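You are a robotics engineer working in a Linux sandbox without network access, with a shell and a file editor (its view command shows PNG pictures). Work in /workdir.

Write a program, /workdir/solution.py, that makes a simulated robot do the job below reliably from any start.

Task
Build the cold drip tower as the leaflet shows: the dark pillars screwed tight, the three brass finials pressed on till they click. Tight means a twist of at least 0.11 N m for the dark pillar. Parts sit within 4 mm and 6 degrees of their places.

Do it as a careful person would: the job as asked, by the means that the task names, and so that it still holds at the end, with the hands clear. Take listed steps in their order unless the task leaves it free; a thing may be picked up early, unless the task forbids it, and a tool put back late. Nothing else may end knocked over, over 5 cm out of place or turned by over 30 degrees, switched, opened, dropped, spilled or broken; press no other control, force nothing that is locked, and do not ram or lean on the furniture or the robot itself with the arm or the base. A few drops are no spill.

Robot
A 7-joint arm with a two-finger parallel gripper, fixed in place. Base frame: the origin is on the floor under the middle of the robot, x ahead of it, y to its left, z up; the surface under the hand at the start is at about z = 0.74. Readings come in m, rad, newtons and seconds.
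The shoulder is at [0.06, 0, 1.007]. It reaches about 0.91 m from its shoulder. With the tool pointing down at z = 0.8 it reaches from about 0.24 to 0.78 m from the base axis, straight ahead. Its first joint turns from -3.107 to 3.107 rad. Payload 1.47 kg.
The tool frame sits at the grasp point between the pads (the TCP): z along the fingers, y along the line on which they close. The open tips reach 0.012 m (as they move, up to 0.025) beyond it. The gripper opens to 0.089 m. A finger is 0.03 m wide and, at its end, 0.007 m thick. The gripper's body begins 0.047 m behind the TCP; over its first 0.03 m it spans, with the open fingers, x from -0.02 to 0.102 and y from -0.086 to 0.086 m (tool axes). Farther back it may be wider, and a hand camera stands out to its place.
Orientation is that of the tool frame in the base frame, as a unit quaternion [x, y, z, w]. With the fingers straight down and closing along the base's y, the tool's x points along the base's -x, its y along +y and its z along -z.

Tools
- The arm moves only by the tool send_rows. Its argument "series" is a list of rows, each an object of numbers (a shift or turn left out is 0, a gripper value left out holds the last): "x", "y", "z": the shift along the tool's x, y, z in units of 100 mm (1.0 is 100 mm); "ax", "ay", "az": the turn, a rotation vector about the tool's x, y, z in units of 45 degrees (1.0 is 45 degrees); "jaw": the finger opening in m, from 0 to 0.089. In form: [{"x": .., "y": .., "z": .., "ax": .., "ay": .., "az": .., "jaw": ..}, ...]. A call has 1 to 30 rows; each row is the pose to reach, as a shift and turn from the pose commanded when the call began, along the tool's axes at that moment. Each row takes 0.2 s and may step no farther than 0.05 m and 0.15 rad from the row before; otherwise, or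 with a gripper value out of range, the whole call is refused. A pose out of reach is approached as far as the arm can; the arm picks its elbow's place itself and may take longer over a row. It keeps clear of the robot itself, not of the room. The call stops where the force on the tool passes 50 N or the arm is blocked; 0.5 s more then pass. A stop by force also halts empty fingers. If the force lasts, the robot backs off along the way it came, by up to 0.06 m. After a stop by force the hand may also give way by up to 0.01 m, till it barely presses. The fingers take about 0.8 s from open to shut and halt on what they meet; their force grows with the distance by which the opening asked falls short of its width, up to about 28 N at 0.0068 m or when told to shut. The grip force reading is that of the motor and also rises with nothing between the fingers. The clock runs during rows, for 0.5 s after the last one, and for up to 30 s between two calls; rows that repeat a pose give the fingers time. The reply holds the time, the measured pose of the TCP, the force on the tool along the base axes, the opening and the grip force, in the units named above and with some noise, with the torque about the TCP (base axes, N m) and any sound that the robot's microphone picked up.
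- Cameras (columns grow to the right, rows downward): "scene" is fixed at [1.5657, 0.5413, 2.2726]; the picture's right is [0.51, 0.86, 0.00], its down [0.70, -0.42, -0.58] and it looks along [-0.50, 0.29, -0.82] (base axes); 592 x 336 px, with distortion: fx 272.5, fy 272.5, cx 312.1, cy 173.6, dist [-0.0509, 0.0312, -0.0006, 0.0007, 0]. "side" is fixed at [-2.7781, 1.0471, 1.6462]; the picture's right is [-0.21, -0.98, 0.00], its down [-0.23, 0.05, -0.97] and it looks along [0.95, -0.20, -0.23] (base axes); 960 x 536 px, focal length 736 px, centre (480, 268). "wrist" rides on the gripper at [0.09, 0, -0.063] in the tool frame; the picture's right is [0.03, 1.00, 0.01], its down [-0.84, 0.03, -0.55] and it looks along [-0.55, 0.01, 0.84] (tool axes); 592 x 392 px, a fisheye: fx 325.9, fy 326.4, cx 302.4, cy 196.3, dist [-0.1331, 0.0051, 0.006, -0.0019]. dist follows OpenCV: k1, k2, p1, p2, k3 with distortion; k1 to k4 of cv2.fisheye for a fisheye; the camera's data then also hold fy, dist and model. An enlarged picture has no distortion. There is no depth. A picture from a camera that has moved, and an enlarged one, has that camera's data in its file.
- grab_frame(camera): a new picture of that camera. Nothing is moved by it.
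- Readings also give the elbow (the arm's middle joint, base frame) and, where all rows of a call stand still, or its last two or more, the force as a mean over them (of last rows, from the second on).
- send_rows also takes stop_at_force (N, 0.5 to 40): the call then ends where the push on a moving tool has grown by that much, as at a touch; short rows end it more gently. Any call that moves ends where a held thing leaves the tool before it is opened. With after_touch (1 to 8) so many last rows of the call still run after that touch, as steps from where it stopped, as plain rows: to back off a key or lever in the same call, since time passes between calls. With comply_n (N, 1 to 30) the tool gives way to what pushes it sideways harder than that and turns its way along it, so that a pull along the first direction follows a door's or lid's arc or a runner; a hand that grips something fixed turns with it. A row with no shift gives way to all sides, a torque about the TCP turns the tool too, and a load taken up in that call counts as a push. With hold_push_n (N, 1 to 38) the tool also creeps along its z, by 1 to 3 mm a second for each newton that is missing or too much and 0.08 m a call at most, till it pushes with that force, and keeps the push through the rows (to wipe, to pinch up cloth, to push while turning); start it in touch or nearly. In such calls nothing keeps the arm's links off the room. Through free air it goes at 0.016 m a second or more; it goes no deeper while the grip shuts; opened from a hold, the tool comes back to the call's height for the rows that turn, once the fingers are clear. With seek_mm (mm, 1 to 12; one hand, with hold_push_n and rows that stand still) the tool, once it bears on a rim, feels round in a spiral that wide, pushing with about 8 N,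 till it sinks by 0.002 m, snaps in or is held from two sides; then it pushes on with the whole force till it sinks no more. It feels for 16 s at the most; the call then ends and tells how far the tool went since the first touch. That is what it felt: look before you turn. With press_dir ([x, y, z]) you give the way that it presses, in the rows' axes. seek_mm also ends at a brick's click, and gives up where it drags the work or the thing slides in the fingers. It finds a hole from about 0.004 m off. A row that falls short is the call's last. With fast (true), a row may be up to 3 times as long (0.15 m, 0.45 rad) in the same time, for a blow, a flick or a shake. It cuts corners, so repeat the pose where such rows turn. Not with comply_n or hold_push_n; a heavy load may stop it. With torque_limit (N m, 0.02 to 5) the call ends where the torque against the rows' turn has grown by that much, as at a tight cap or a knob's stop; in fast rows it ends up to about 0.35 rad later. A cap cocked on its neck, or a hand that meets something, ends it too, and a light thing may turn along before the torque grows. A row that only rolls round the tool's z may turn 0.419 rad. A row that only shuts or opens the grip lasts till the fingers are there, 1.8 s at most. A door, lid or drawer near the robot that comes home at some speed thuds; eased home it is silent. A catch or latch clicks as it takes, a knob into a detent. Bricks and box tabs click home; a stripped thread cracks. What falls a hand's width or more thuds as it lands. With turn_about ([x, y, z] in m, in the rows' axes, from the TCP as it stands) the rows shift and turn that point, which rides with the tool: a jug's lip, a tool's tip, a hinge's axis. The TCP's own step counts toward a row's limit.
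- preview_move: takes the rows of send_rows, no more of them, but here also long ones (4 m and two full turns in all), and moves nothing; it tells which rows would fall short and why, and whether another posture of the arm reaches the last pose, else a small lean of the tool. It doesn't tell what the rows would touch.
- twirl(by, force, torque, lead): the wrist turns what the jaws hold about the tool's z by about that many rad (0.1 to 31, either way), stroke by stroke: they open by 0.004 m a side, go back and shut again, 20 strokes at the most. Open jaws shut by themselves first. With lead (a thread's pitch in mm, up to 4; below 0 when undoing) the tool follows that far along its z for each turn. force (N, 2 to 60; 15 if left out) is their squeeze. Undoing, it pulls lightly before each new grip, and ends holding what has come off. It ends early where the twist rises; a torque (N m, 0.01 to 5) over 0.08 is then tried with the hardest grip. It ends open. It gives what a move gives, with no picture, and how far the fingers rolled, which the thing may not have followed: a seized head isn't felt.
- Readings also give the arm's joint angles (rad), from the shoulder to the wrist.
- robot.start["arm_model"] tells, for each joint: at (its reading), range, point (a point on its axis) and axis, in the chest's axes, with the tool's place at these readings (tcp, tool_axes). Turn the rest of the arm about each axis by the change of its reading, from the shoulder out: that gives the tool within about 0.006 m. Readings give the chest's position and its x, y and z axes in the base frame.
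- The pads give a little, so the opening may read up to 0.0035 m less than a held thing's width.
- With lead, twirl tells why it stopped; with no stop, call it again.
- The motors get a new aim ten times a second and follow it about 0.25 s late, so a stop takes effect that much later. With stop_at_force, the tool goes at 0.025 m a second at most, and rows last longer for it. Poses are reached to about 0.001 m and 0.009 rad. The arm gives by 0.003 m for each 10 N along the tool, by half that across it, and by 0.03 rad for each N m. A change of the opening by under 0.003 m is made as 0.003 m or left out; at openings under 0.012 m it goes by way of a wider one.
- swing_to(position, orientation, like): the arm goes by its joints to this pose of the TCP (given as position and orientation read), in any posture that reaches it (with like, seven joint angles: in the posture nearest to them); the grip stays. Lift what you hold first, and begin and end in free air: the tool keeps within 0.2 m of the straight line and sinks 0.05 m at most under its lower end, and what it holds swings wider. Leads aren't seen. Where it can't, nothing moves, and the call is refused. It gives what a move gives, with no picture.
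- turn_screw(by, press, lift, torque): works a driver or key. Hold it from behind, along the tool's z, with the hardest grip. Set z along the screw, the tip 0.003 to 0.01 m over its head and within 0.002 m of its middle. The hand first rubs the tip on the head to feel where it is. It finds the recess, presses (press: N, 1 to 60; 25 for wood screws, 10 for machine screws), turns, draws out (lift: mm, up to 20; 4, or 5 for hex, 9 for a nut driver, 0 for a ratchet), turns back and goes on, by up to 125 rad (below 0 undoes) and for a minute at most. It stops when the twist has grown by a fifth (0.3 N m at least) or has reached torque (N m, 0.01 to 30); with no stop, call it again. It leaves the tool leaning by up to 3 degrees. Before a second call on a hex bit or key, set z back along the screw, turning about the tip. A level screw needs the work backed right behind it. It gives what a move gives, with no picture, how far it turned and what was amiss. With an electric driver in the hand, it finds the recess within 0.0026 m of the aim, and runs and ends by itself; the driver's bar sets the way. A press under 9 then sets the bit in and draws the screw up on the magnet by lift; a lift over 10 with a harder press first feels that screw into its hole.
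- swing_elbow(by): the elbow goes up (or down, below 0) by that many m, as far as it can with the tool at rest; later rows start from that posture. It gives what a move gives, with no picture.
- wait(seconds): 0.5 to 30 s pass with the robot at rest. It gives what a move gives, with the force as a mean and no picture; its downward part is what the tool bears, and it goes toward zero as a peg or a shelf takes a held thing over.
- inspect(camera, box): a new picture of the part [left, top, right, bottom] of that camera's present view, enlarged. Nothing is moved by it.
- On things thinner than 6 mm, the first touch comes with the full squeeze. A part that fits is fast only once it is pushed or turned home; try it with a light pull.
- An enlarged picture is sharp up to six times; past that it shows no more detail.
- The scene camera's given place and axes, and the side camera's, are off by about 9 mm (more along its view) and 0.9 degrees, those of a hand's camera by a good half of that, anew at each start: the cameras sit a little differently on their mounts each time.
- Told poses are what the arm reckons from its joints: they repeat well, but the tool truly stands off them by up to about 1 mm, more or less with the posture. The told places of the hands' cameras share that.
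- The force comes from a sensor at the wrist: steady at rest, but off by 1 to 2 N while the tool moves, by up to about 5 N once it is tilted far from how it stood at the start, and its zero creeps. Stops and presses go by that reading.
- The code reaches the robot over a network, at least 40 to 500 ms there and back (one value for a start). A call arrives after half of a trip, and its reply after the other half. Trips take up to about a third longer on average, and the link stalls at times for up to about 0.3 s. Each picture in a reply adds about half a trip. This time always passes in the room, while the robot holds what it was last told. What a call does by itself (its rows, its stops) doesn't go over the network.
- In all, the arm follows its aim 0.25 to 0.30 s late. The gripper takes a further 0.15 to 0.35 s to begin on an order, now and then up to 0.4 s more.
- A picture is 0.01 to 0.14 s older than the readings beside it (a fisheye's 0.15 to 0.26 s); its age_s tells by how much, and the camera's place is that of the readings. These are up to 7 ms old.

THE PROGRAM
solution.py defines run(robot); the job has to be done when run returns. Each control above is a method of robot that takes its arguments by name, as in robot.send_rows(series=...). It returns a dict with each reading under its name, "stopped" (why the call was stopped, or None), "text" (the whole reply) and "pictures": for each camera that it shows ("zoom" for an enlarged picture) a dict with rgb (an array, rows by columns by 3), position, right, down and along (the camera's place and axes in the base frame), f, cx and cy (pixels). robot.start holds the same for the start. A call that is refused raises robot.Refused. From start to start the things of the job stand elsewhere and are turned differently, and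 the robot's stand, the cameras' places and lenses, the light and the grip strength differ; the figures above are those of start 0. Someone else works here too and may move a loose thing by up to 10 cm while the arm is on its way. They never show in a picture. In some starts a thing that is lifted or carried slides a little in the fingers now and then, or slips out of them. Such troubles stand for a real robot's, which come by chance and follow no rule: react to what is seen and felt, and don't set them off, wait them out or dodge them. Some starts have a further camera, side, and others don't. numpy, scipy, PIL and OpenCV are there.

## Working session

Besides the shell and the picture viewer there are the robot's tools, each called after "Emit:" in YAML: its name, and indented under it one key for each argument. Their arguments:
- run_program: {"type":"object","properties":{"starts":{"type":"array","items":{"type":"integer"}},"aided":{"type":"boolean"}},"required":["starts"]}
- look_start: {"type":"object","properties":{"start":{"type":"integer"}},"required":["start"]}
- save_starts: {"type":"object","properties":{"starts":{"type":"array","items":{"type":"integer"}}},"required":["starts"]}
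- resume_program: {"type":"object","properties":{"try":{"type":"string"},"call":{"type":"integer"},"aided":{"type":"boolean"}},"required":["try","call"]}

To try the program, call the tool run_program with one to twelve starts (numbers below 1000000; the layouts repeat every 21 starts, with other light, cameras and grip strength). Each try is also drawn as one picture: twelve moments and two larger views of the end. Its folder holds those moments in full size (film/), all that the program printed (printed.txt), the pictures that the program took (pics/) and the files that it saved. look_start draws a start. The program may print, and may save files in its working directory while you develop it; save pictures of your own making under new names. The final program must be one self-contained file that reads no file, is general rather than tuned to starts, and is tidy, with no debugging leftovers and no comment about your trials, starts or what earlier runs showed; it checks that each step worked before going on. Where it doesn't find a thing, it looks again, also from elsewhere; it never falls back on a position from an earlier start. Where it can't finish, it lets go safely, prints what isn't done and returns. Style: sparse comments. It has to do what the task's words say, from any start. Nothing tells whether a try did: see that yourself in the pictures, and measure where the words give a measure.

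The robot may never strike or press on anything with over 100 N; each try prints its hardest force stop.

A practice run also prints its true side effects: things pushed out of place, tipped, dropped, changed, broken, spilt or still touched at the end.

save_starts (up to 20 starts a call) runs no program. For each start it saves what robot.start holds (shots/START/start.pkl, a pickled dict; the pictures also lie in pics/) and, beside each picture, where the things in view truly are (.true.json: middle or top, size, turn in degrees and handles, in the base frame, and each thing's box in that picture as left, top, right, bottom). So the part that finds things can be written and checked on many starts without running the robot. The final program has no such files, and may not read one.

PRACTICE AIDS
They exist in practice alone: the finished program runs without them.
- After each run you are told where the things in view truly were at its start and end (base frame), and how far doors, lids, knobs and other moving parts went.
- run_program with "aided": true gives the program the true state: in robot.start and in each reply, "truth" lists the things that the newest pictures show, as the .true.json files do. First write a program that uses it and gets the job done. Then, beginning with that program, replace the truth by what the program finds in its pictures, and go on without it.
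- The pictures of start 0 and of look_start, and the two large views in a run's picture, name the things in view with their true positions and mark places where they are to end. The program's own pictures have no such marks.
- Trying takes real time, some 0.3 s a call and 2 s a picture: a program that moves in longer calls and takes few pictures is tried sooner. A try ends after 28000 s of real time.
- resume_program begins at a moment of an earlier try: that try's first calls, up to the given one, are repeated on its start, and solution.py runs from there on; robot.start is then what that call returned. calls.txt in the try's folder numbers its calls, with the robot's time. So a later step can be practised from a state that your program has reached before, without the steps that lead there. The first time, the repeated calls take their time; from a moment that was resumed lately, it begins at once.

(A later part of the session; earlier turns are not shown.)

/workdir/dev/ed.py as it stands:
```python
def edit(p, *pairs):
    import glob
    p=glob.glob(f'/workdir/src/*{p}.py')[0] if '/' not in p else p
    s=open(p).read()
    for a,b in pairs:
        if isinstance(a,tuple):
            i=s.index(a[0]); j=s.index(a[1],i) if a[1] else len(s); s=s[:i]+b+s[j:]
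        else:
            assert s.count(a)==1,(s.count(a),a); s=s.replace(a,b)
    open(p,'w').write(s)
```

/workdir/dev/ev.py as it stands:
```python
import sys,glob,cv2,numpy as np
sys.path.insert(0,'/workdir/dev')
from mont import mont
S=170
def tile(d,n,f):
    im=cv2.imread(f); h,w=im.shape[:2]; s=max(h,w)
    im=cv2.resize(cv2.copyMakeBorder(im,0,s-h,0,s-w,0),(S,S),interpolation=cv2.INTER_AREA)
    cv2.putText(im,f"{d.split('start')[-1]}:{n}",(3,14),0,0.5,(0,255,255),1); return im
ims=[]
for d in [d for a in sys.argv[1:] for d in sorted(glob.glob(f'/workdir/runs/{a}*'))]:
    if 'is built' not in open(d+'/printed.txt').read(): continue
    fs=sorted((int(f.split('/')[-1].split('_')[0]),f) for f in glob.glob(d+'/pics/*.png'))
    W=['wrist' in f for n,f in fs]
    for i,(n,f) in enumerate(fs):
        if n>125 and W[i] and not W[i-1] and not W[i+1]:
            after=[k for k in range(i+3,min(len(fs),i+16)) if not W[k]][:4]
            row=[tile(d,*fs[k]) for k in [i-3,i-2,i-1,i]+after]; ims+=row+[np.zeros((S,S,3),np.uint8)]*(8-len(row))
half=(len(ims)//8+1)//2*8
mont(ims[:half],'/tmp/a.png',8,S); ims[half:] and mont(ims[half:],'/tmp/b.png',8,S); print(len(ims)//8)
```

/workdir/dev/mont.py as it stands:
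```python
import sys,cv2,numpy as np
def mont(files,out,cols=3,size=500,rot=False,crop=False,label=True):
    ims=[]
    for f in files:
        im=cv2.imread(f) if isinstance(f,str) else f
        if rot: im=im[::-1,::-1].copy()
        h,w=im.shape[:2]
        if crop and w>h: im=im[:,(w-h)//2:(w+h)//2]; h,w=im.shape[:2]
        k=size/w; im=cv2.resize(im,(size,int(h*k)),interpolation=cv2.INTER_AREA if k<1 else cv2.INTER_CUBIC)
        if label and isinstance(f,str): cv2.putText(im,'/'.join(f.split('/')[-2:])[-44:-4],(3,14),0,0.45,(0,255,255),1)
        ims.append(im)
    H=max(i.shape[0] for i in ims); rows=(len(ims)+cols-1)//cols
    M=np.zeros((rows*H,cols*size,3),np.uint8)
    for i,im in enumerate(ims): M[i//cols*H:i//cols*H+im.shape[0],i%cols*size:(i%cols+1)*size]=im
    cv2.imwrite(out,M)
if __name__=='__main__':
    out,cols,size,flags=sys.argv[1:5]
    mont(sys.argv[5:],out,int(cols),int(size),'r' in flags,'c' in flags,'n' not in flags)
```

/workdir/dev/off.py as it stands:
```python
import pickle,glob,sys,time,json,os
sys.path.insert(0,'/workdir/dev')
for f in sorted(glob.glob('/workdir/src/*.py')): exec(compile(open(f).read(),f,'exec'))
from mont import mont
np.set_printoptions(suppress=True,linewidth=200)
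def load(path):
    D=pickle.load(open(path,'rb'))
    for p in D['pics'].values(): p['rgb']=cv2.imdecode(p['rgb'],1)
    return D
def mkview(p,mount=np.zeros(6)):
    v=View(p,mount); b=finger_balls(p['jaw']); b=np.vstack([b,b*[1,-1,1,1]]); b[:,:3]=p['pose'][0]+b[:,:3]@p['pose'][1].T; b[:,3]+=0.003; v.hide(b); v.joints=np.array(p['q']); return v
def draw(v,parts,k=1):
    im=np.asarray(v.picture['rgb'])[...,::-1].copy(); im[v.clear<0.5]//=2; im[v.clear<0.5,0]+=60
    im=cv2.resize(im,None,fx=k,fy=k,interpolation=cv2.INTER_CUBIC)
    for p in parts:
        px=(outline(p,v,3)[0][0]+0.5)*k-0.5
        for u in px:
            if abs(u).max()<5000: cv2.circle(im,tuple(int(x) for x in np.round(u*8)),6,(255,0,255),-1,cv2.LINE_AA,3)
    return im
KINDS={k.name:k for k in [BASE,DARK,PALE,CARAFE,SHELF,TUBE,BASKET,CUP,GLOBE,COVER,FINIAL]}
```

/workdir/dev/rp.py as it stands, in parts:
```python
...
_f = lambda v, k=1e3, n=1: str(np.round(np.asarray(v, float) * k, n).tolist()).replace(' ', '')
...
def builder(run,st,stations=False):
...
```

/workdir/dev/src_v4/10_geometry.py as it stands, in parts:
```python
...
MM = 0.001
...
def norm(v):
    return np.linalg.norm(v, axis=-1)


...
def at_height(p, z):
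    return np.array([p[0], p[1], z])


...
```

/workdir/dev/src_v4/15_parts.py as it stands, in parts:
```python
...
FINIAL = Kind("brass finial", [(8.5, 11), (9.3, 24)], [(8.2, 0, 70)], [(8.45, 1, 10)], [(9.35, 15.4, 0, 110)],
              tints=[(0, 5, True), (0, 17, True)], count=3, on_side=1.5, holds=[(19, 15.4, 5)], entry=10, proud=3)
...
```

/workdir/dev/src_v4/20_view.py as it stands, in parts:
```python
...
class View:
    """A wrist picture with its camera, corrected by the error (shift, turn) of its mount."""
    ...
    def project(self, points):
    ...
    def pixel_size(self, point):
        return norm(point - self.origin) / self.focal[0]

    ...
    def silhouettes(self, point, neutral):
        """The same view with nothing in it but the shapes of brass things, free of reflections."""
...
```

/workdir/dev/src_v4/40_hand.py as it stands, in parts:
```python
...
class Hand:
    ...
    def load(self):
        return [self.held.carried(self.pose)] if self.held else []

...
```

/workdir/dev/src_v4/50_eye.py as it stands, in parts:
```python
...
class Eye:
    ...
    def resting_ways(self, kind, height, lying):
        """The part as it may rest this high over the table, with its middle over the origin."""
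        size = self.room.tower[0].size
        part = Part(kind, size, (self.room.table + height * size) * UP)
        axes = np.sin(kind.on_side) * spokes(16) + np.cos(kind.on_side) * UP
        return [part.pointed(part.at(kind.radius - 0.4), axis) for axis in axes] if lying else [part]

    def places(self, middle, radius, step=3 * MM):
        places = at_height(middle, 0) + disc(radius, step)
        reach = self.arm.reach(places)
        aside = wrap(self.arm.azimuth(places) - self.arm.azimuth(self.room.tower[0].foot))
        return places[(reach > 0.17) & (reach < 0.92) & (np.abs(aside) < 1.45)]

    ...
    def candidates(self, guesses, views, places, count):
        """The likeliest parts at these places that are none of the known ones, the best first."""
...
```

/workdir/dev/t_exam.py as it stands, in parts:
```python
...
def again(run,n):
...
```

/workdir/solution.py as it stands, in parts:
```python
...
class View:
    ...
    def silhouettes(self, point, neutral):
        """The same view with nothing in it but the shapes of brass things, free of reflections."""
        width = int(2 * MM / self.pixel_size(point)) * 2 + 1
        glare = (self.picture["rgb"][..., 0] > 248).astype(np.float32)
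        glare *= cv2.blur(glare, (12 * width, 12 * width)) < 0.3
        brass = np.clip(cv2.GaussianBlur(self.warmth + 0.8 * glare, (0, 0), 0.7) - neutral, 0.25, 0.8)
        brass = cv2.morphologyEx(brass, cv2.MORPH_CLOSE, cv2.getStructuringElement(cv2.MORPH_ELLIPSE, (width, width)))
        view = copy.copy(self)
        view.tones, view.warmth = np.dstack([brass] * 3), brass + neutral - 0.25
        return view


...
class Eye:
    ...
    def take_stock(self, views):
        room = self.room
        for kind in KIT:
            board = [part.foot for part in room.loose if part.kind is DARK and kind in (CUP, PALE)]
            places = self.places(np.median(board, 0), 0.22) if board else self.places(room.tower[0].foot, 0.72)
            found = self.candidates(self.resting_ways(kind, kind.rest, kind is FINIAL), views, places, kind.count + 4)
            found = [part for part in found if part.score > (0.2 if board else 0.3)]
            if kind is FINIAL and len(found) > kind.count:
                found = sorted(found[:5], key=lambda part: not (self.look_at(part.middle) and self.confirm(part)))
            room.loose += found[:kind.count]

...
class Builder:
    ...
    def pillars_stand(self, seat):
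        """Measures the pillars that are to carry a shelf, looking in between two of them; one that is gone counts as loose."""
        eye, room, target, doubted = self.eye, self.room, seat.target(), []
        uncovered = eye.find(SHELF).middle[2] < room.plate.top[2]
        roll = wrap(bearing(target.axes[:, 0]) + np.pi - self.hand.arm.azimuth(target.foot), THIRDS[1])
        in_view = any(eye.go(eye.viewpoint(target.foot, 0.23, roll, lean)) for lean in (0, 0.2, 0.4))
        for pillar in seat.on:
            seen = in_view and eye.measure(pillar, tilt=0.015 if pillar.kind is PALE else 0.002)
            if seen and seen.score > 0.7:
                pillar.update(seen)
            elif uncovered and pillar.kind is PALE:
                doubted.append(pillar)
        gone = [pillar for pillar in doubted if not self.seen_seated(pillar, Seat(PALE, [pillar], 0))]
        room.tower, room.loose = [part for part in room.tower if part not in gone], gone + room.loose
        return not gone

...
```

```bash
cd /workdir && cat > /tmp/t.py <<'E'
exec(open('/workdir/dev/rp.py').read())
b=builder('067_start156',1,True); eye=b.eye; room=b.room
P=np.array([0.286,0.251,0.741])
views=[v for _,v in eye.stations]
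ims=[]
for v in sorted(views,key=lambda v:norm(v.origin-P))[:8]:
    u=v.project(P[None])[0]
    if not(0<u[0]<592 and 0<u[1]<392): continue
    s=v.silhouettes(at_height(v.origin,room.table),eye.neutral)
    a=cv2.getRectSubPix(v.picture['rgb'],(80,80),tuple(map(float,u))); c=cv2.getRectSubPix(np.clip(s.tones*300,0,255).astype(np.uint8),(80,80),tuple(map(float,u)))
    ims.append(cv2.resize(np.vstack([a,c]),None,fx=2.5,fy=2.5,interpolation=cv2.INTER_CUBIC))
cv2.imwrite('/tmp/a.png',np.hstack(ims)[...,::-1])
room.loose=[p for p in room.loose if p.kind is not FINIAL]
found=eye.candidates(eye.resting_ways(FINIAL,0,True),views,eye.places(room.tower[0].foot,0.72),12)
for p in found: print(round(p.score,2),_f(p.middle,1e3,0))
found=eye.candidates(eye.resting_ways(FINIAL,0,True),views,eye.places(P,0.02),2)
for p in found: print('near',round(p.score,2),_f(p.middle,1e3,0))
print(eye.neutral)
E
python3 /tmp/t.py
```

```text
0.55 [465.0,273.0,741.0]
0.5 [541.0,346.0,741.0]
0.34 [900.0,-368.0,741.0]
0.3 [290.0,252.0,741.0]
0.27 [604.0,-237.0,741.0]
0.26 [448.0,581.0,741.0]
0.2 [601.0,-251.0,741.0]
0.18 [593.0,-440.0,741.0]
0.18 [649.0,-380.0,741.0]
0.17 [622.0,-452.0,741.0]
0.15 [733.0,151.0,741.0]
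0.15 [626.0,-431.0,741.0]
near 0.28 [285.0,253.0,741.0]
0.18457127
```

View /tmp/a.png

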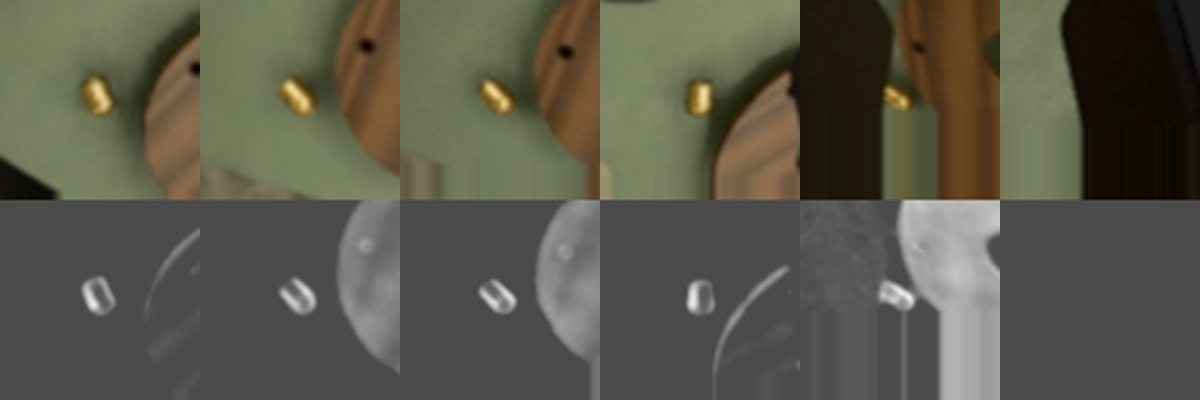

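```bash
cd /workdir && cat > dev/fin.py <<'E'
exec(open('/workdir/dev/rp.py').read())
import sys,os
def sil(self,point,neutral,least,soft):
    width = max(int(2 * MM / self.pixel_size(point)) * 2 + 1, least)
    red=self.picture["rgb"][..., 0].astype(np.float32)
    glare = np.clip((red-soft)/(250-soft),0,1) if soft else (red > 248).astype(np.float32)
    glare *= cv2.blur(glare, (12 * width, 12 * width)) < 0.3
    brass = np.clip(cv2.GaussianBlur(self.warmth + 0.8 * glare, (0, 0), 0.7) - neutral, 0.25, 0.8)
    brass = cv2.morphologyEx(brass, cv2.MORPH_CLOSE, cv2.getStructuringElement(cv2.MORPH_ELLIPSE, (width, width)))
    view = copy.copy(self)
    view.tones, view.warmth = np.dstack([brass] * 3), brass + neutral - 0.25
    return view
runs={}
for d in sorted(glob.glob('/workdir/runs/0[3-9]*')):
    if os.path.exists(d+'/state1.pkl') and pickle.load(open(d+'/state1.pkl','rb')).get('stations'): runs[d.split('start')[1]]=os.path.basename(d)
runs=list(runs.values())[::-1][int(sys.argv[1])::2]
for run in runs:
    try: b=builder(run,1,True)
    except Exception as e: continue
    eye,room=b.eye,b.room; views=[v for _,v in eye.stations]
    true=[p.middle for p in room.loose if p.kind is FINIAL]
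    if run.endswith('156'): true[2]=np.array([0.286,0.251,0.741])
    room.loose=[p for p in room.loose if p.kind is not FINIAL]; out=[]
    for least,soft in ((1,0),(5,0)):
        View.silhouettes=lambda s,p,n:sil(s,p,n,least,soft)
        found=eye.candidates(eye.resting_ways(FINIAL,0,True),views,eye.places(room.tower[0].foot,0.72),7)
        t=[max([p.score for p in found if norm(p.middle-x)<0.014],default=0) for x in true]
        f=max([p.score for p in found if min(norm(p.middle-x) for x in true)>0.014],default=0)
        out.append(f'{min(t):.2f}/{f:.2f}')
    print(run[9:],*out,flush=True)
E
(timeout 280 python3 dev/fin.py 0 > /tmp/f1.txt 2>&1 & timeout 280 python3 dev/fin.py 1 > /tmp/f2.txt 2>&1; wait); cat /tmp/f1.txt /tmp/f2.txt | sort -k2 | tr '\n' ';'
```

```text
156 0.30/0.34 0.51/0.33;153 0.51/0.72 0.50/0.72;149 0.59/0.53 0.60/0.53;152 0.64/0.35 0.64/0.34;143 0.64/0.55 0.64/0.55;144 0.67/0.59 0.66/0.59;155 0.69/0.52 0.68/0.52;150 0.69/0.55 0.69/0.55;145 0.71/0.50 0.70/0.50;154 0.75/0.40 0.75/0.40;148 0.76/0.37 0.76/0.36;157 0.76/0.58 0.76/0.58;147 0.78/0.71 0.78/0.71;158 0.79/0.35 0.79/0.38;138 0.79/0.41 0.79/0.42;151 0.81/0.38 0.81/0.37;
```

```bash
cd /workdir && cat > /tmp/e.py <<'E'
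exec(open('/workdir/dev/ed.py').read())
edit('view',('width = int(2 * MM / self.pixel_size(point)) * 2 + 1','width = max(int(2 * MM / self.pixel_size(point)), 2) * 2 + 1'))
edit('eye',('(0.2 if board else 0.3)','(0.2 if board or kind is FINIAL else 0.3)'))
edit('build',('''"""Measures the pillars that are to carry a shelf, looking in between two of them; one that is gone counts as loose."""''','''"""Measures the pillars that are to carry a shelf; one that is gone counts as loose again."""'''))
E
python3 /tmp/e.py; cat src/*.py > solution.py; cp src/*.py dev/src_v4/; cp solution.py dev/final_v4.py; python3 -c "exec(open('solution.py').read())"; python3 -m pyflakes solution.py 2>&1 | head; grep -n "open(\|pickle\|truth\|print(" solution.py; awk '{ if (length($0)>m) m=length($0) } END {print m}' solution.py; md5sum solution.py
python3 - <<'E'
import re,ast
s=open('/workdir/solution.py').read(); t=ast.parse(s)
names=[n.name for n in ast.walk(t) if isinstance(n,(ast.FunctionDef,ast.ClassDef))]+[x.id for n in t.body if isinstance(n,ast.Assign) for x in ast.walk(n.targets[0]) if isinstance(x,ast.Name)]
print('unused',[n for n in names if len(re.findall(r'\b'+n+r'\b',s))<2])
E
```

```text
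python3.13: No module named pyflakes
1980:        print("The tower is built.")
1982:        print(f"Stopped: {reason}. Not done: {', '.join(seat.kind.name for seat in builder.seats())}.")
140
5d5cb877486051438a0dcd9e30492ea6  solution.py
unused ['run', '__getitem__']
```

Emit:
run_program:
  starts: [159,160,161,162,163,164,165]

```text
start 159: the program ran to its end; ended at 1272 s after 614 calls; force stops 0; side effects: none; picture: runs/068_start159/film.png
truly, at the start (base frame, m): tower base middle [0.496, -0.098, 0.759], turned -89.0 degrees; glass carafe middle [0.354, -0.057, 0.79], turned -81.0 degrees; round shelf middle [0.336, 0.094, 0.76], turned -59.0 degrees; round shelf middle [0.534, 0.167, 0.76], turned -23.0 degrees; glass tube middle [0.365, -0.198, 0.786], turned 26.0 degrees; coffee basket middle [0.369, -0.45, 0.778], turned -169.0 degrees; pale pillar middle [0.662, -0.187, 0.842], turned 61.0 degrees; pale pillar middle [0.672, -0.26, 0.842], turned -91.0 degrees; pale pillar middle [0.689, -0.331, 0.842], turned -76.0 degrees; brass drip cup middle [0.707, -0.414, 0.793], turned 99.0 degrees; glass globe middle [0.273, 0.371, 0.795], turned -155.0 degrees; globe cover middle [0.389, 0.293, 0.758], turned 77.0 degrees; dark pillar middle [0.61, -0.223, 0.826], turned 165.0 degrees; dark pillar middle [0.63, -0.283, 0.826], turned 28.0 degrees; dark pillar middle [0.65, -0.344, 0.826], turned 38.0 degrees; brass finial middle [0.34, 0.243, 0.751], turned 104.0 degrees
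truly, at the end (base frame, m): tower base middle [0.495, -0.098, 0.759], turned -89.0 degrees; glass carafe middle [0.495, -0.097, 0.819], turned -51.0 degrees; round shelf middle [0.495, -0.097, 0.891], turned -89.0 degrees; round shelf middle [0.495, -0.097, 1.039], turned -89.0 degrees; glass tube middle [0.495, -0.096, 0.928], turned 36.0 degrees; coffee basket middle [0.495, -0.096, 0.947], turned -126.0 degrees; pale pillar middle [0.565, -0.096, 0.976], turned 81.0 degrees; pale pillar middle [0.46, -0.037, 0.976], turned -71.0 degrees; pale pillar middle [0.462, -0.159, 0.976], turned -66.0 degrees; brass drip cup middle [0.495, -0.097, 1.035], turned 129.0 degrees; glass globe middle [0.494, -0.097, 1.102], turned 132.0 degrees; globe cover middle [0.494, -0.097, 1.166], turned 28.0 degrees; dark pillar middle [0.565, -0.097, 0.835], turned -63.0 degrees; dark pillar middle [0.461, -0.159, 0.835], turned 117.0 degrees; dark pillar middle [0.459, -0.037, 0.835], turned 166.0 degrees; brass finial middle [0.565, -0.096, 1.058], turned 97.0 degrees
The tower is built.

start 160: the program ran to its end; ended at 1256 s after 620 calls; force stops 0; side effects: none; picture: runs/068_start160/film.png
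truly, at the start (base frame, m): tower base middle [0.573, -0.08, 0.766], turned 99.0 degrees; glass carafe middle [0.35, 0.312, 0.797], turned -156.0 degrees; round shelf middle [0.386, 0.13, 0.765], turned -71.0 degrees; round shelf middle [0.586, 0.132, 0.765], turned -42.0 degrees; glass tube middle [0.334, -0.442, 0.793], turned -34.0 degrees; coffee basket middle [0.354, -0.217, 0.785], turned -115.0 degrees; pale pillar middle [0.692, -0.314, 0.85], turned -1.0 degrees; pale pillar middle [0.675, -0.372, 0.85], turned -161.0 degrees; pale pillar middle [0.646, -0.414, 0.85], turned 176.0 degrees; brass drip cup middle [0.601, -0.49, 0.8], turned -22.0 degrees; glass globe middle [0.466, -0.288, 0.803], turned 11.0 degrees; globe cover middle [0.544, 0.382, 0.765], turned -31.0 degrees; dark pillar middle [0.652, -0.277, 0.834], turned -147.0 degrees; dark pillar middle [0.628, -0.337, 0.834], turned -154.0 degrees; dark pillar middle [0.603, -0.397, 0.834], turned 109.0 degrees; brass finial middle [0.65, 0.324, 0.757], turned 3.0 degrees
truly, at the end (base frame, m): tower base middle [0.572, -0.08, 0.766], turned 99.0 degrees; glass carafe middle [0.572, -0.081, 0.827], turned 164.0 degrees; round shelf middle [0.572, -0.08, 0.9], turned -141.0 degrees; round shelf middle [0.572, -0.081, 1.051], turned -21.0 degrees; glass tube middle [0.572, -0.08, 0.938], turned 15.0 degrees; coffee basket middle [0.571, -0.081, 0.957], turned -75.0 degrees; pale pillar middle [0.501, -0.092, 0.987], turned 19.0 degrees; pale pillar middle [0.597, -0.014, 0.987], turned -101.0 degrees; pale pillar middle [0.616, -0.136, 0.987], turned 166.0 degrees; brass drip cup middle [0.573, -0.081, 1.047], turned 8.0 degrees; glass globe middle [0.572, -0.081, 1.115], turned 41.0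 degrees; globe cover middle [0.572, -0.08, 1.18], turned -82.0 degrees; dark pillar middle [0.501, -0.091, 0.843], turned -112.0 degrees; dark pillar middle [0.597, -0.014, 0.843], turned -120.0 degrees; dark pillar middle [0.617, -0.136, 0.843], turned 153.0 degrees; brass finial middle [0.597, -0.014, 1.07], turned 162.0 degrees
The tower is built.

start 161: the program ran to its end; ended at 1332 s after 679 calls; force stops 0; side effects: none; picture: runs/068_start161/film.png
truly, at the start (base frame, m): tower base middle [0.506, -0.12, 0.756], turned 151.0 degrees; glass carafe middle [0.361, -0.036, 0.786], turned -90.0 degrees; round shelf middle [0.386, 0.146, 0.756], turned -45.0 degrees; round shelf middle [0.574, 0.108, 0.756], turned -56.0 degrees; glass tube middle [0.213, -0.409, 0.782], turned -7.0 degrees; coffee basket middle [0.683, -0.237, 0.774], turned -111.0 degrees; pale pillar middle [0.575, -0.328, 0.838], turned -156.0 degrees; pale pillar middle [0.542, -0.364, 0.838], turned 103.0 degrees; pale pillar middle [0.539, -0.413, 0.838], turned 162.0 degrees; brass drip cup middle [0.471, -0.494, 0.789], turned 85.0 degrees; glass globe middle [0.632, 0.388, 0.792], turned -155.0 degrees; globe cover middle [0.394, 0.327, 0.755], turned 129.0 degrees; dark pillar middle [0.527, -0.289, 0.822], turned 46.0 degrees; dark pillar middle [0.501, -0.347, 0.822], turned 126.0 degrees; dark pillar middle [0.476, -0.404, 0.822], turned -100.0 degrees; brass finial middle [0.54, 0.307, 0.747], turned -78.0 degrees
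truly, at the end (base frame, m): tower base middle [0.505, -0.12, 0.756], turned 151.0 degrees; glass carafe middle [0.505, -0.12, 0.815], turned -110.0 degrees; round shelf middle [0.505, -0.119, 0.886], turned -89.0 degrees; round shelf middle [0.505, -0.119, 1.033], turned -90.0 degrees; glass tube middle [0.506, -0.119, 0.923], turned 46.0 degrees; coffee basket middle [0.507, -0.12, 0.941], turned -100.0 degrees; pale pillar middle [0.574, -0.119, 0.97], turned 174.0 degrees; pale pillar middle [0.469, -0.06, 0.97], turned 173.0 degrees; pale pillar middle [0.471, -0.18, 0.97], turned -178.0 degrees; brass drip cup middle [0.506, -0.12, 1.029], turned 115.0 degrees; glass globe middle [0.505, -0.12, 1.095], turned 170.0 degrees; globe cover middle [0.505, -0.119, 1.158], turned 71.0 degrees; dark pillar middle [0.575, -0.119, 0.831], turned -94.0 degrees; dark pillar middle [0.47, -0.06, 0.831], turned -20.0 degrees; dark pillar middle [0.471, -0.18, 0.831], turned 87.0 degrees; brass finial middle [0.471, -0.18, 1.051], turned 141.0 degrees
The tower is built.

start 162: the program ran to its end; ended at 1334 s after 620 calls; force stops 0; side effects: none; picture: runs/068_start162/film.png
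truly, at the start (base frame, m): tower base middle [0.423, 0.02, 0.763], turned -89.0 degrees; glass carafe middle [0.265, -0.04, 0.794], turned -40.0 degrees; round shelf middle [0.328, 0.217, 0.763], turned -61.0 degrees; round shelf middle [0.512, 0.272, 0.763], turned -38.0 degrees; glass tube middle [0.339, -0.233, 0.79], turned 39.0 degrees; coffee basket middle [0.356, -0.33, 0.782], turned -150.0 degrees; pale pillar middle [0.666, -0.128, 0.847], turned 100.0 degrees; pale pillar middle [0.654, -0.194, 0.847], turned -168.0 degrees; pale pillar middle [0.641, -0.247, 0.847], turned -137.0 degrees; brass drip cup middle [0.58, -0.341, 0.797], turned -106.0 degrees; glass globe middle [0.268, 0.398, 0.799], turned -79.0 degrees; globe cover middle [0.41, 0.431, 0.762], turned 151.0 degrees; dark pillar middle [0.611, -0.126, 0.831], turned -110.0 degrees; dark pillar middle [0.592, -0.188, 0.831], turned -36.0 degrees; dark pillar middle [0.574, -0.25, 0.831], turned -58.0 degrees; brass finial middle [0.566, 0.491, 0.754], turned -43.0 degrees
truly, at the end (base frame, m): tower base middle [0.421, 0.02, 0.763], turned -89.0 degrees; glass carafe middle [0.42, 0.02, 0.824], turned -10.0 degrees; round shelf middle [0.421, 0.019, 1.046], turned -89.0 degrees; round shelf middle [0.42, 0.02, 0.896], turned -89.0 degrees; glass tube middle [0.421, 0.021, 0.934], turned 78.0 degrees; coffee basket middle [0.42, 0.02, 0.953], turned -103.0 degrees; pale pillar middle [0.492, 0.021, 0.982], turned 150.0 degrees; pale pillar middle [0.386, -0.042, 0.982], turned -158.0 degrees; pale pillar middle [0.385, 0.081, 0.982], turned -47.0 degrees; brass drip cup middle [0.422, 0.019, 1.042], turned -76.0 degrees; glass globe middle [0.422, 0.019, 1.11], turned -137.0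 degrees; globe cover middle [0.421, 0.019, 1.175], turned 109.0 degrees; dark pillar middle [0.492, 0.021, 0.839], turned -66.0 degrees; dark pillar middle [0.386, -0.042, 0.839], turned 21.0 degrees; dark pillar middle [0.385, 0.081, 0.839], turned 48.0 degrees; brass finial middle [0.385, 0.081, 1.065], turned 150.0 degrees
The tower is built.

start 163: the program ran to its end; ended at 1807 s after 934 calls; force stops 0; side effects: none; picture: runs/068_start163/film.png
truly, at the start (base frame, m): tower base middle [0.362, -0.252, 0.759], turned -8.0 degrees; glass carafe middle [0.238, -0.53, 0.786], turned 55.0 degrees; round shelf middle [0.34, -0.03, 0.762], turned 118.0 degrees; round shelf middle [0.537, -0.036, 0.762], turned -49.0 degrees; glass tube middle [0.201, -0.421, 0.783], turned -30.0 degrees; coffee basket middle [0.528, -0.411, 0.776], turned -163.0 degrees; pale pillar middle [0.46, -0.509, 0.834], turned 17.0 degrees; pale pillar middle [0.465, -0.544, 0.834], turned -125.0 degrees; pale pillar middle [0.425, -0.609, 0.834], turned 130.0 degrees; brass drip cup middle [0.4, -0.666, 0.789], turned -66.0 degrees; glass globe middle [0.525, 0.127, 0.791], turned 175.0 degrees; globe cover middle [0.347, 0.194, 0.758], turned -2.0 degrees; dark pillar middle [0.419, -0.473, 0.819], turned 122.0 degrees; dark pillar middle [0.405, -0.529, 0.819], turned -127.0 degrees; dark pillar middle [0.391, -0.584, 0.819], turned 137.0 degrees; brass finial middle [0.568, -0.197, 0.751], turned 131.0 degrees
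truly, at the end (base frame, m): tower base middle [0.362, -0.251, 0.759], turned -8.0 degrees; glass carafe middle [0.361, -0.251, 0.813], turned 85.0 degrees; round shelf middle [0.361, -0.251, 0.877], turned 111.0 degrees; round shelf middle [0.362, -0.251, 1.012], turned -128.0 degrees; glass tube middle [0.361, -0.252, 0.911], turned 0.0 degrees; coffee basket middle [0.362, -0.251, 0.928], turned -163.0 degrees; pale pillar middle [0.371, -0.189, 0.954], turned 67.0 degrees; pale pillar middle [0.411, -0.291, 0.954], turned -115.0 degrees; pale pillar middle [0.303, -0.275, 0.954], turned 150.0 degrees; brass drip cup middle [0.361, -0.251, 1.008], turned -46.0 degrees; glass globe middle [0.361, -0.251, 1.069], turned 118.0 degrees; globe cover middle [0.362, -0.251, 1.126], turned -70.0 degrees; dark pillar middle [0.371, -0.189, 0.827], turned 33.0 degrees; dark pillar middle [0.411, -0.291, 0.827], turned -32.0 degrees; dark pillar middle [0.303, -0.275, 0.827], turned 87.0 degrees; brass finial middle [0.411, -0.291, 1.028], turned 83.0 degrees
The tower is built.

start 164: the program ran to its end; ended at 1369 s after 639 calls; force stops 0; side effects: none; picture: runs/068_start164/film.png
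truly, at the start (base frame, m): tower base middle [0.504, -0.163, 0.767], turned -91.0 degrees; glass carafe middle [0.507, 0.327, 0.796], turned -99.0 degrees; round shelf middle [0.425, 0.094, 0.768], turned 175.0 degrees; round shelf middle [0.604, 0.056, 0.768], turned -53.0 degrees; glass tube middle [0.313, -0.227, 0.792], turned 64.0 degrees; coffee basket middle [0.692, -0.377, 0.785], turned -100.0 degrees; pale pillar middle [0.477, -0.363, 0.846], turned 169.0 degrees; pale pillar middle [0.478, -0.404, 0.846], turned 61.0 degrees; pale pillar middle [0.428, -0.473, 0.846], turned -40.0 degrees; brass drip cup middle [0.388, -0.523, 0.799], turned 150.0 degrees; glass globe middle [0.263, -0.454, 0.801], turned 68.0 degrees; globe cover middle [0.663, 0.333, 0.766], turned -167.0 degrees; dark pillar middle [0.42, -0.321, 0.831], turned 56.0 degrees; dark pillar middle [0.402, -0.378, 0.831], turned -25.0 degrees; dark pillar middle [0.384, -0.436, 0.831], turned -109.0 degrees; brass finial middle [0.661, 0.237, 0.759], turned -13.0 degrees
truly, at the end (base frame, m): tower base middle [0.504, -0.163, 0.767], turned -91.0 degrees; glass carafe middle [0.503, -0.163, 0.824], turned -138.0 degrees; round shelf middle [0.504, -0.163, 0.892], turned 149.0 degrees; round shelf middle [0.503, -0.163, 1.033], turned -91.0 degrees; glass tube middle [0.504, -0.163, 0.928], turned 84.0 degrees; coffee basket middle [0.504, -0.163, 0.946], turned -83.0 degrees; pale pillar middle [0.571, -0.164, 0.973], turned -122.0 degrees; pale pillar middle [0.469, -0.22, 0.973], turned 72.0 degrees; pale pillar middle [0.471, -0.105, 0.973], turned -1.0 degrees; brass drip cup middle [0.504, -0.164, 1.029], turned 180.0 degrees; glass globe middle [0.503, -0.164, 1.094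], turned 116.0 degrees; globe cover middle [0.503, -0.164, 1.154], turned 139.0 degrees; dark pillar middle [0.472, -0.105, 0.839], turned 113.0 degrees; dark pillar middle [0.469, -0.22, 0.839], turned -24.0 degrees; dark pillar middle [0.57, -0.165, 0.839], turned -82.0 degrees; brass finial middle [0.469, -0.22, 1.051], turned 163.0 degrees
The tower is built.

start 165: the program ran to its end; ended at 1374 s after 613 calls; force stops 0; side effects: none; picture: runs/068_start165/film.png
truly, at the start (base frame, m): tower base middle [0.496, -0.208, 0.753], turned -99.0 degrees; glass carafe middle [0.566, 0.158, 0.78], turned -82.0 degrees; round shelf middle [0.387, 0.01, 0.756], turned 160.0 degrees; round shelf middle [0.592, -0.011, 0.754], turned -40.0 degrees; glass tube middle [0.311, -0.232, 0.776], turned -138.0 degrees; coffee basket middle [0.294, -0.323, 0.769], turned 161.0 degrees; pale pillar middle [0.523, -0.451, 0.826], turned -148.0 degrees; pale pillar middle [0.528, -0.535, 0.826], turned 87.0 degrees; pale pillar middle [0.555, -0.552, 0.826], turned 15.0 degrees; brass drip cup middle [0.566, -0.652, 0.782], turned -69.0 degrees; glass globe middle [0.306, -0.582, 0.785], turned -174.0 degrees; globe cover middle [0.367, 0.179, 0.752], turned 124.0 degrees; dark pillar middle [0.466, -0.493, 0.812], turned 172.0 degrees; dark pillar middle [0.489, -0.544, 0.812], turned -111.0 degrees; dark pillar middle [0.511, -0.595, 0.812], turned -61.0 degrees; brass finial middle [0.426, 0.128, 0.745], turned -17.0 degrees
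truly, at the end (base frame, m): tower base middle [0.495, -0.207, 0.753], turned -100.0 degrees; glass carafe middle [0.495, -0.207, 0.806], turned -112.0 degrees; round shelf middle [0.495, -0.207, 0.868], turned 141.0 degrees; round shelf middle [0.495, -0.207, 0.998], turned -99.0 degrees; glass tube middle [0.495, -0.207, 0.901], turned -118.0 degrees; coffee basket middle [0.496, -0.208, 0.917], turned -176.0 degrees; pale pillar middle [0.555, -0.218, 0.943], turned -128.0 degrees; pale pillar middle [0.474, -0.149, 0.943], turned 97.0 degrees; pale pillar middle [0.457, -0.255, 0.943], turned 35.0 degrees; brass drip cup middle [0.495, -0.207, 0.994], turned -38.0 degrees; glass globe middle [0.495, -0.207, 1.053], turned -132.0 degrees; globe cover middle [0.495, -0.207, 1.109], turned 65.0 degrees; dark pillar middle [0.456, -0.254, 0.819], turned 74.0 degrees; dark pillar middle [0.474, -0.15, 0.819], turned 85.0 degrees; dark pillar middle [0.556, -0.217, 0.819], turned 131.0 degrees; brass finial middle [0.474, -0.149, 1.014], turned 172.0 degrees
The tower is built.
```

```bash
cd /workdir && python3 dev/ev.py 068; cp /tmp/a.png /tmp/ev1.png; python3 - <<'E'
import cv2,numpy as np,os
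a=cv2.imread('/tmp/ev1.png'); b=cv2.imread('/tmp/b.png')
cv2.imwrite('/tmp/ev.png',np.vstack([a,b]) if b is not None and b.shape[1]==a.shape[1] else a)
E
python3 dev/tops.py 068; cat dev/tops.py | head -20
```

```text
10
068_start159 whole wrist pictures after the survey: []
068_start160 whole wrist pictures after the survey: []
068_start161 whole wrist pictures after the survey: [168, 545]
068_start162 whole wrist pictures after the survey: []
068_start163 whole wrist pictures after the survey: [170, 193, 200, 203, 206, 210, 213, 334, 342, 345, 348, 351, 354, 392, 427, 434, 437, 440, 443, 446, 500, 881]
068_start164 whole wrist pictures after the survey: [518]
068_start165 whole wrist pictures after the survey: []
import sys,glob,cv2
sys.path.insert(0,'/workdir/dev')
from mont import mont
ims=[]
for d in [d for a in sys.argv[1:] for d in sorted(glob.glob(f'/workdir/runs/{a}*'))]:
    if 'is built' not in open(d+'/printed.txt').read(): continue
    fs=sorted((int(f.split('/')[-1].split('_')[0]),f) for f in glob.glob(d+'/pics/*.png'))
    im=cv2.imread(fs[-3][1]); h,w=im.shape[:2]; s=max(h,w)
    im=cv2.resize(cv2.copyMakeBorder(im,0,s-h,0,s-w,0),(300,300),interpolation=cv2.INTER_AREA)
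    cv2.putText(im,d.split('/')[-1],(3,16),0,0.55,(0,255,255),2); ims.append(im)
    late=[n for n,f in fs if 'wrist' in f and n>125]
    print(d.split('/')[-1],'whole wrist pictures after the survey:',late)
mont(ims,'/tmp/a.png',4,300)
```

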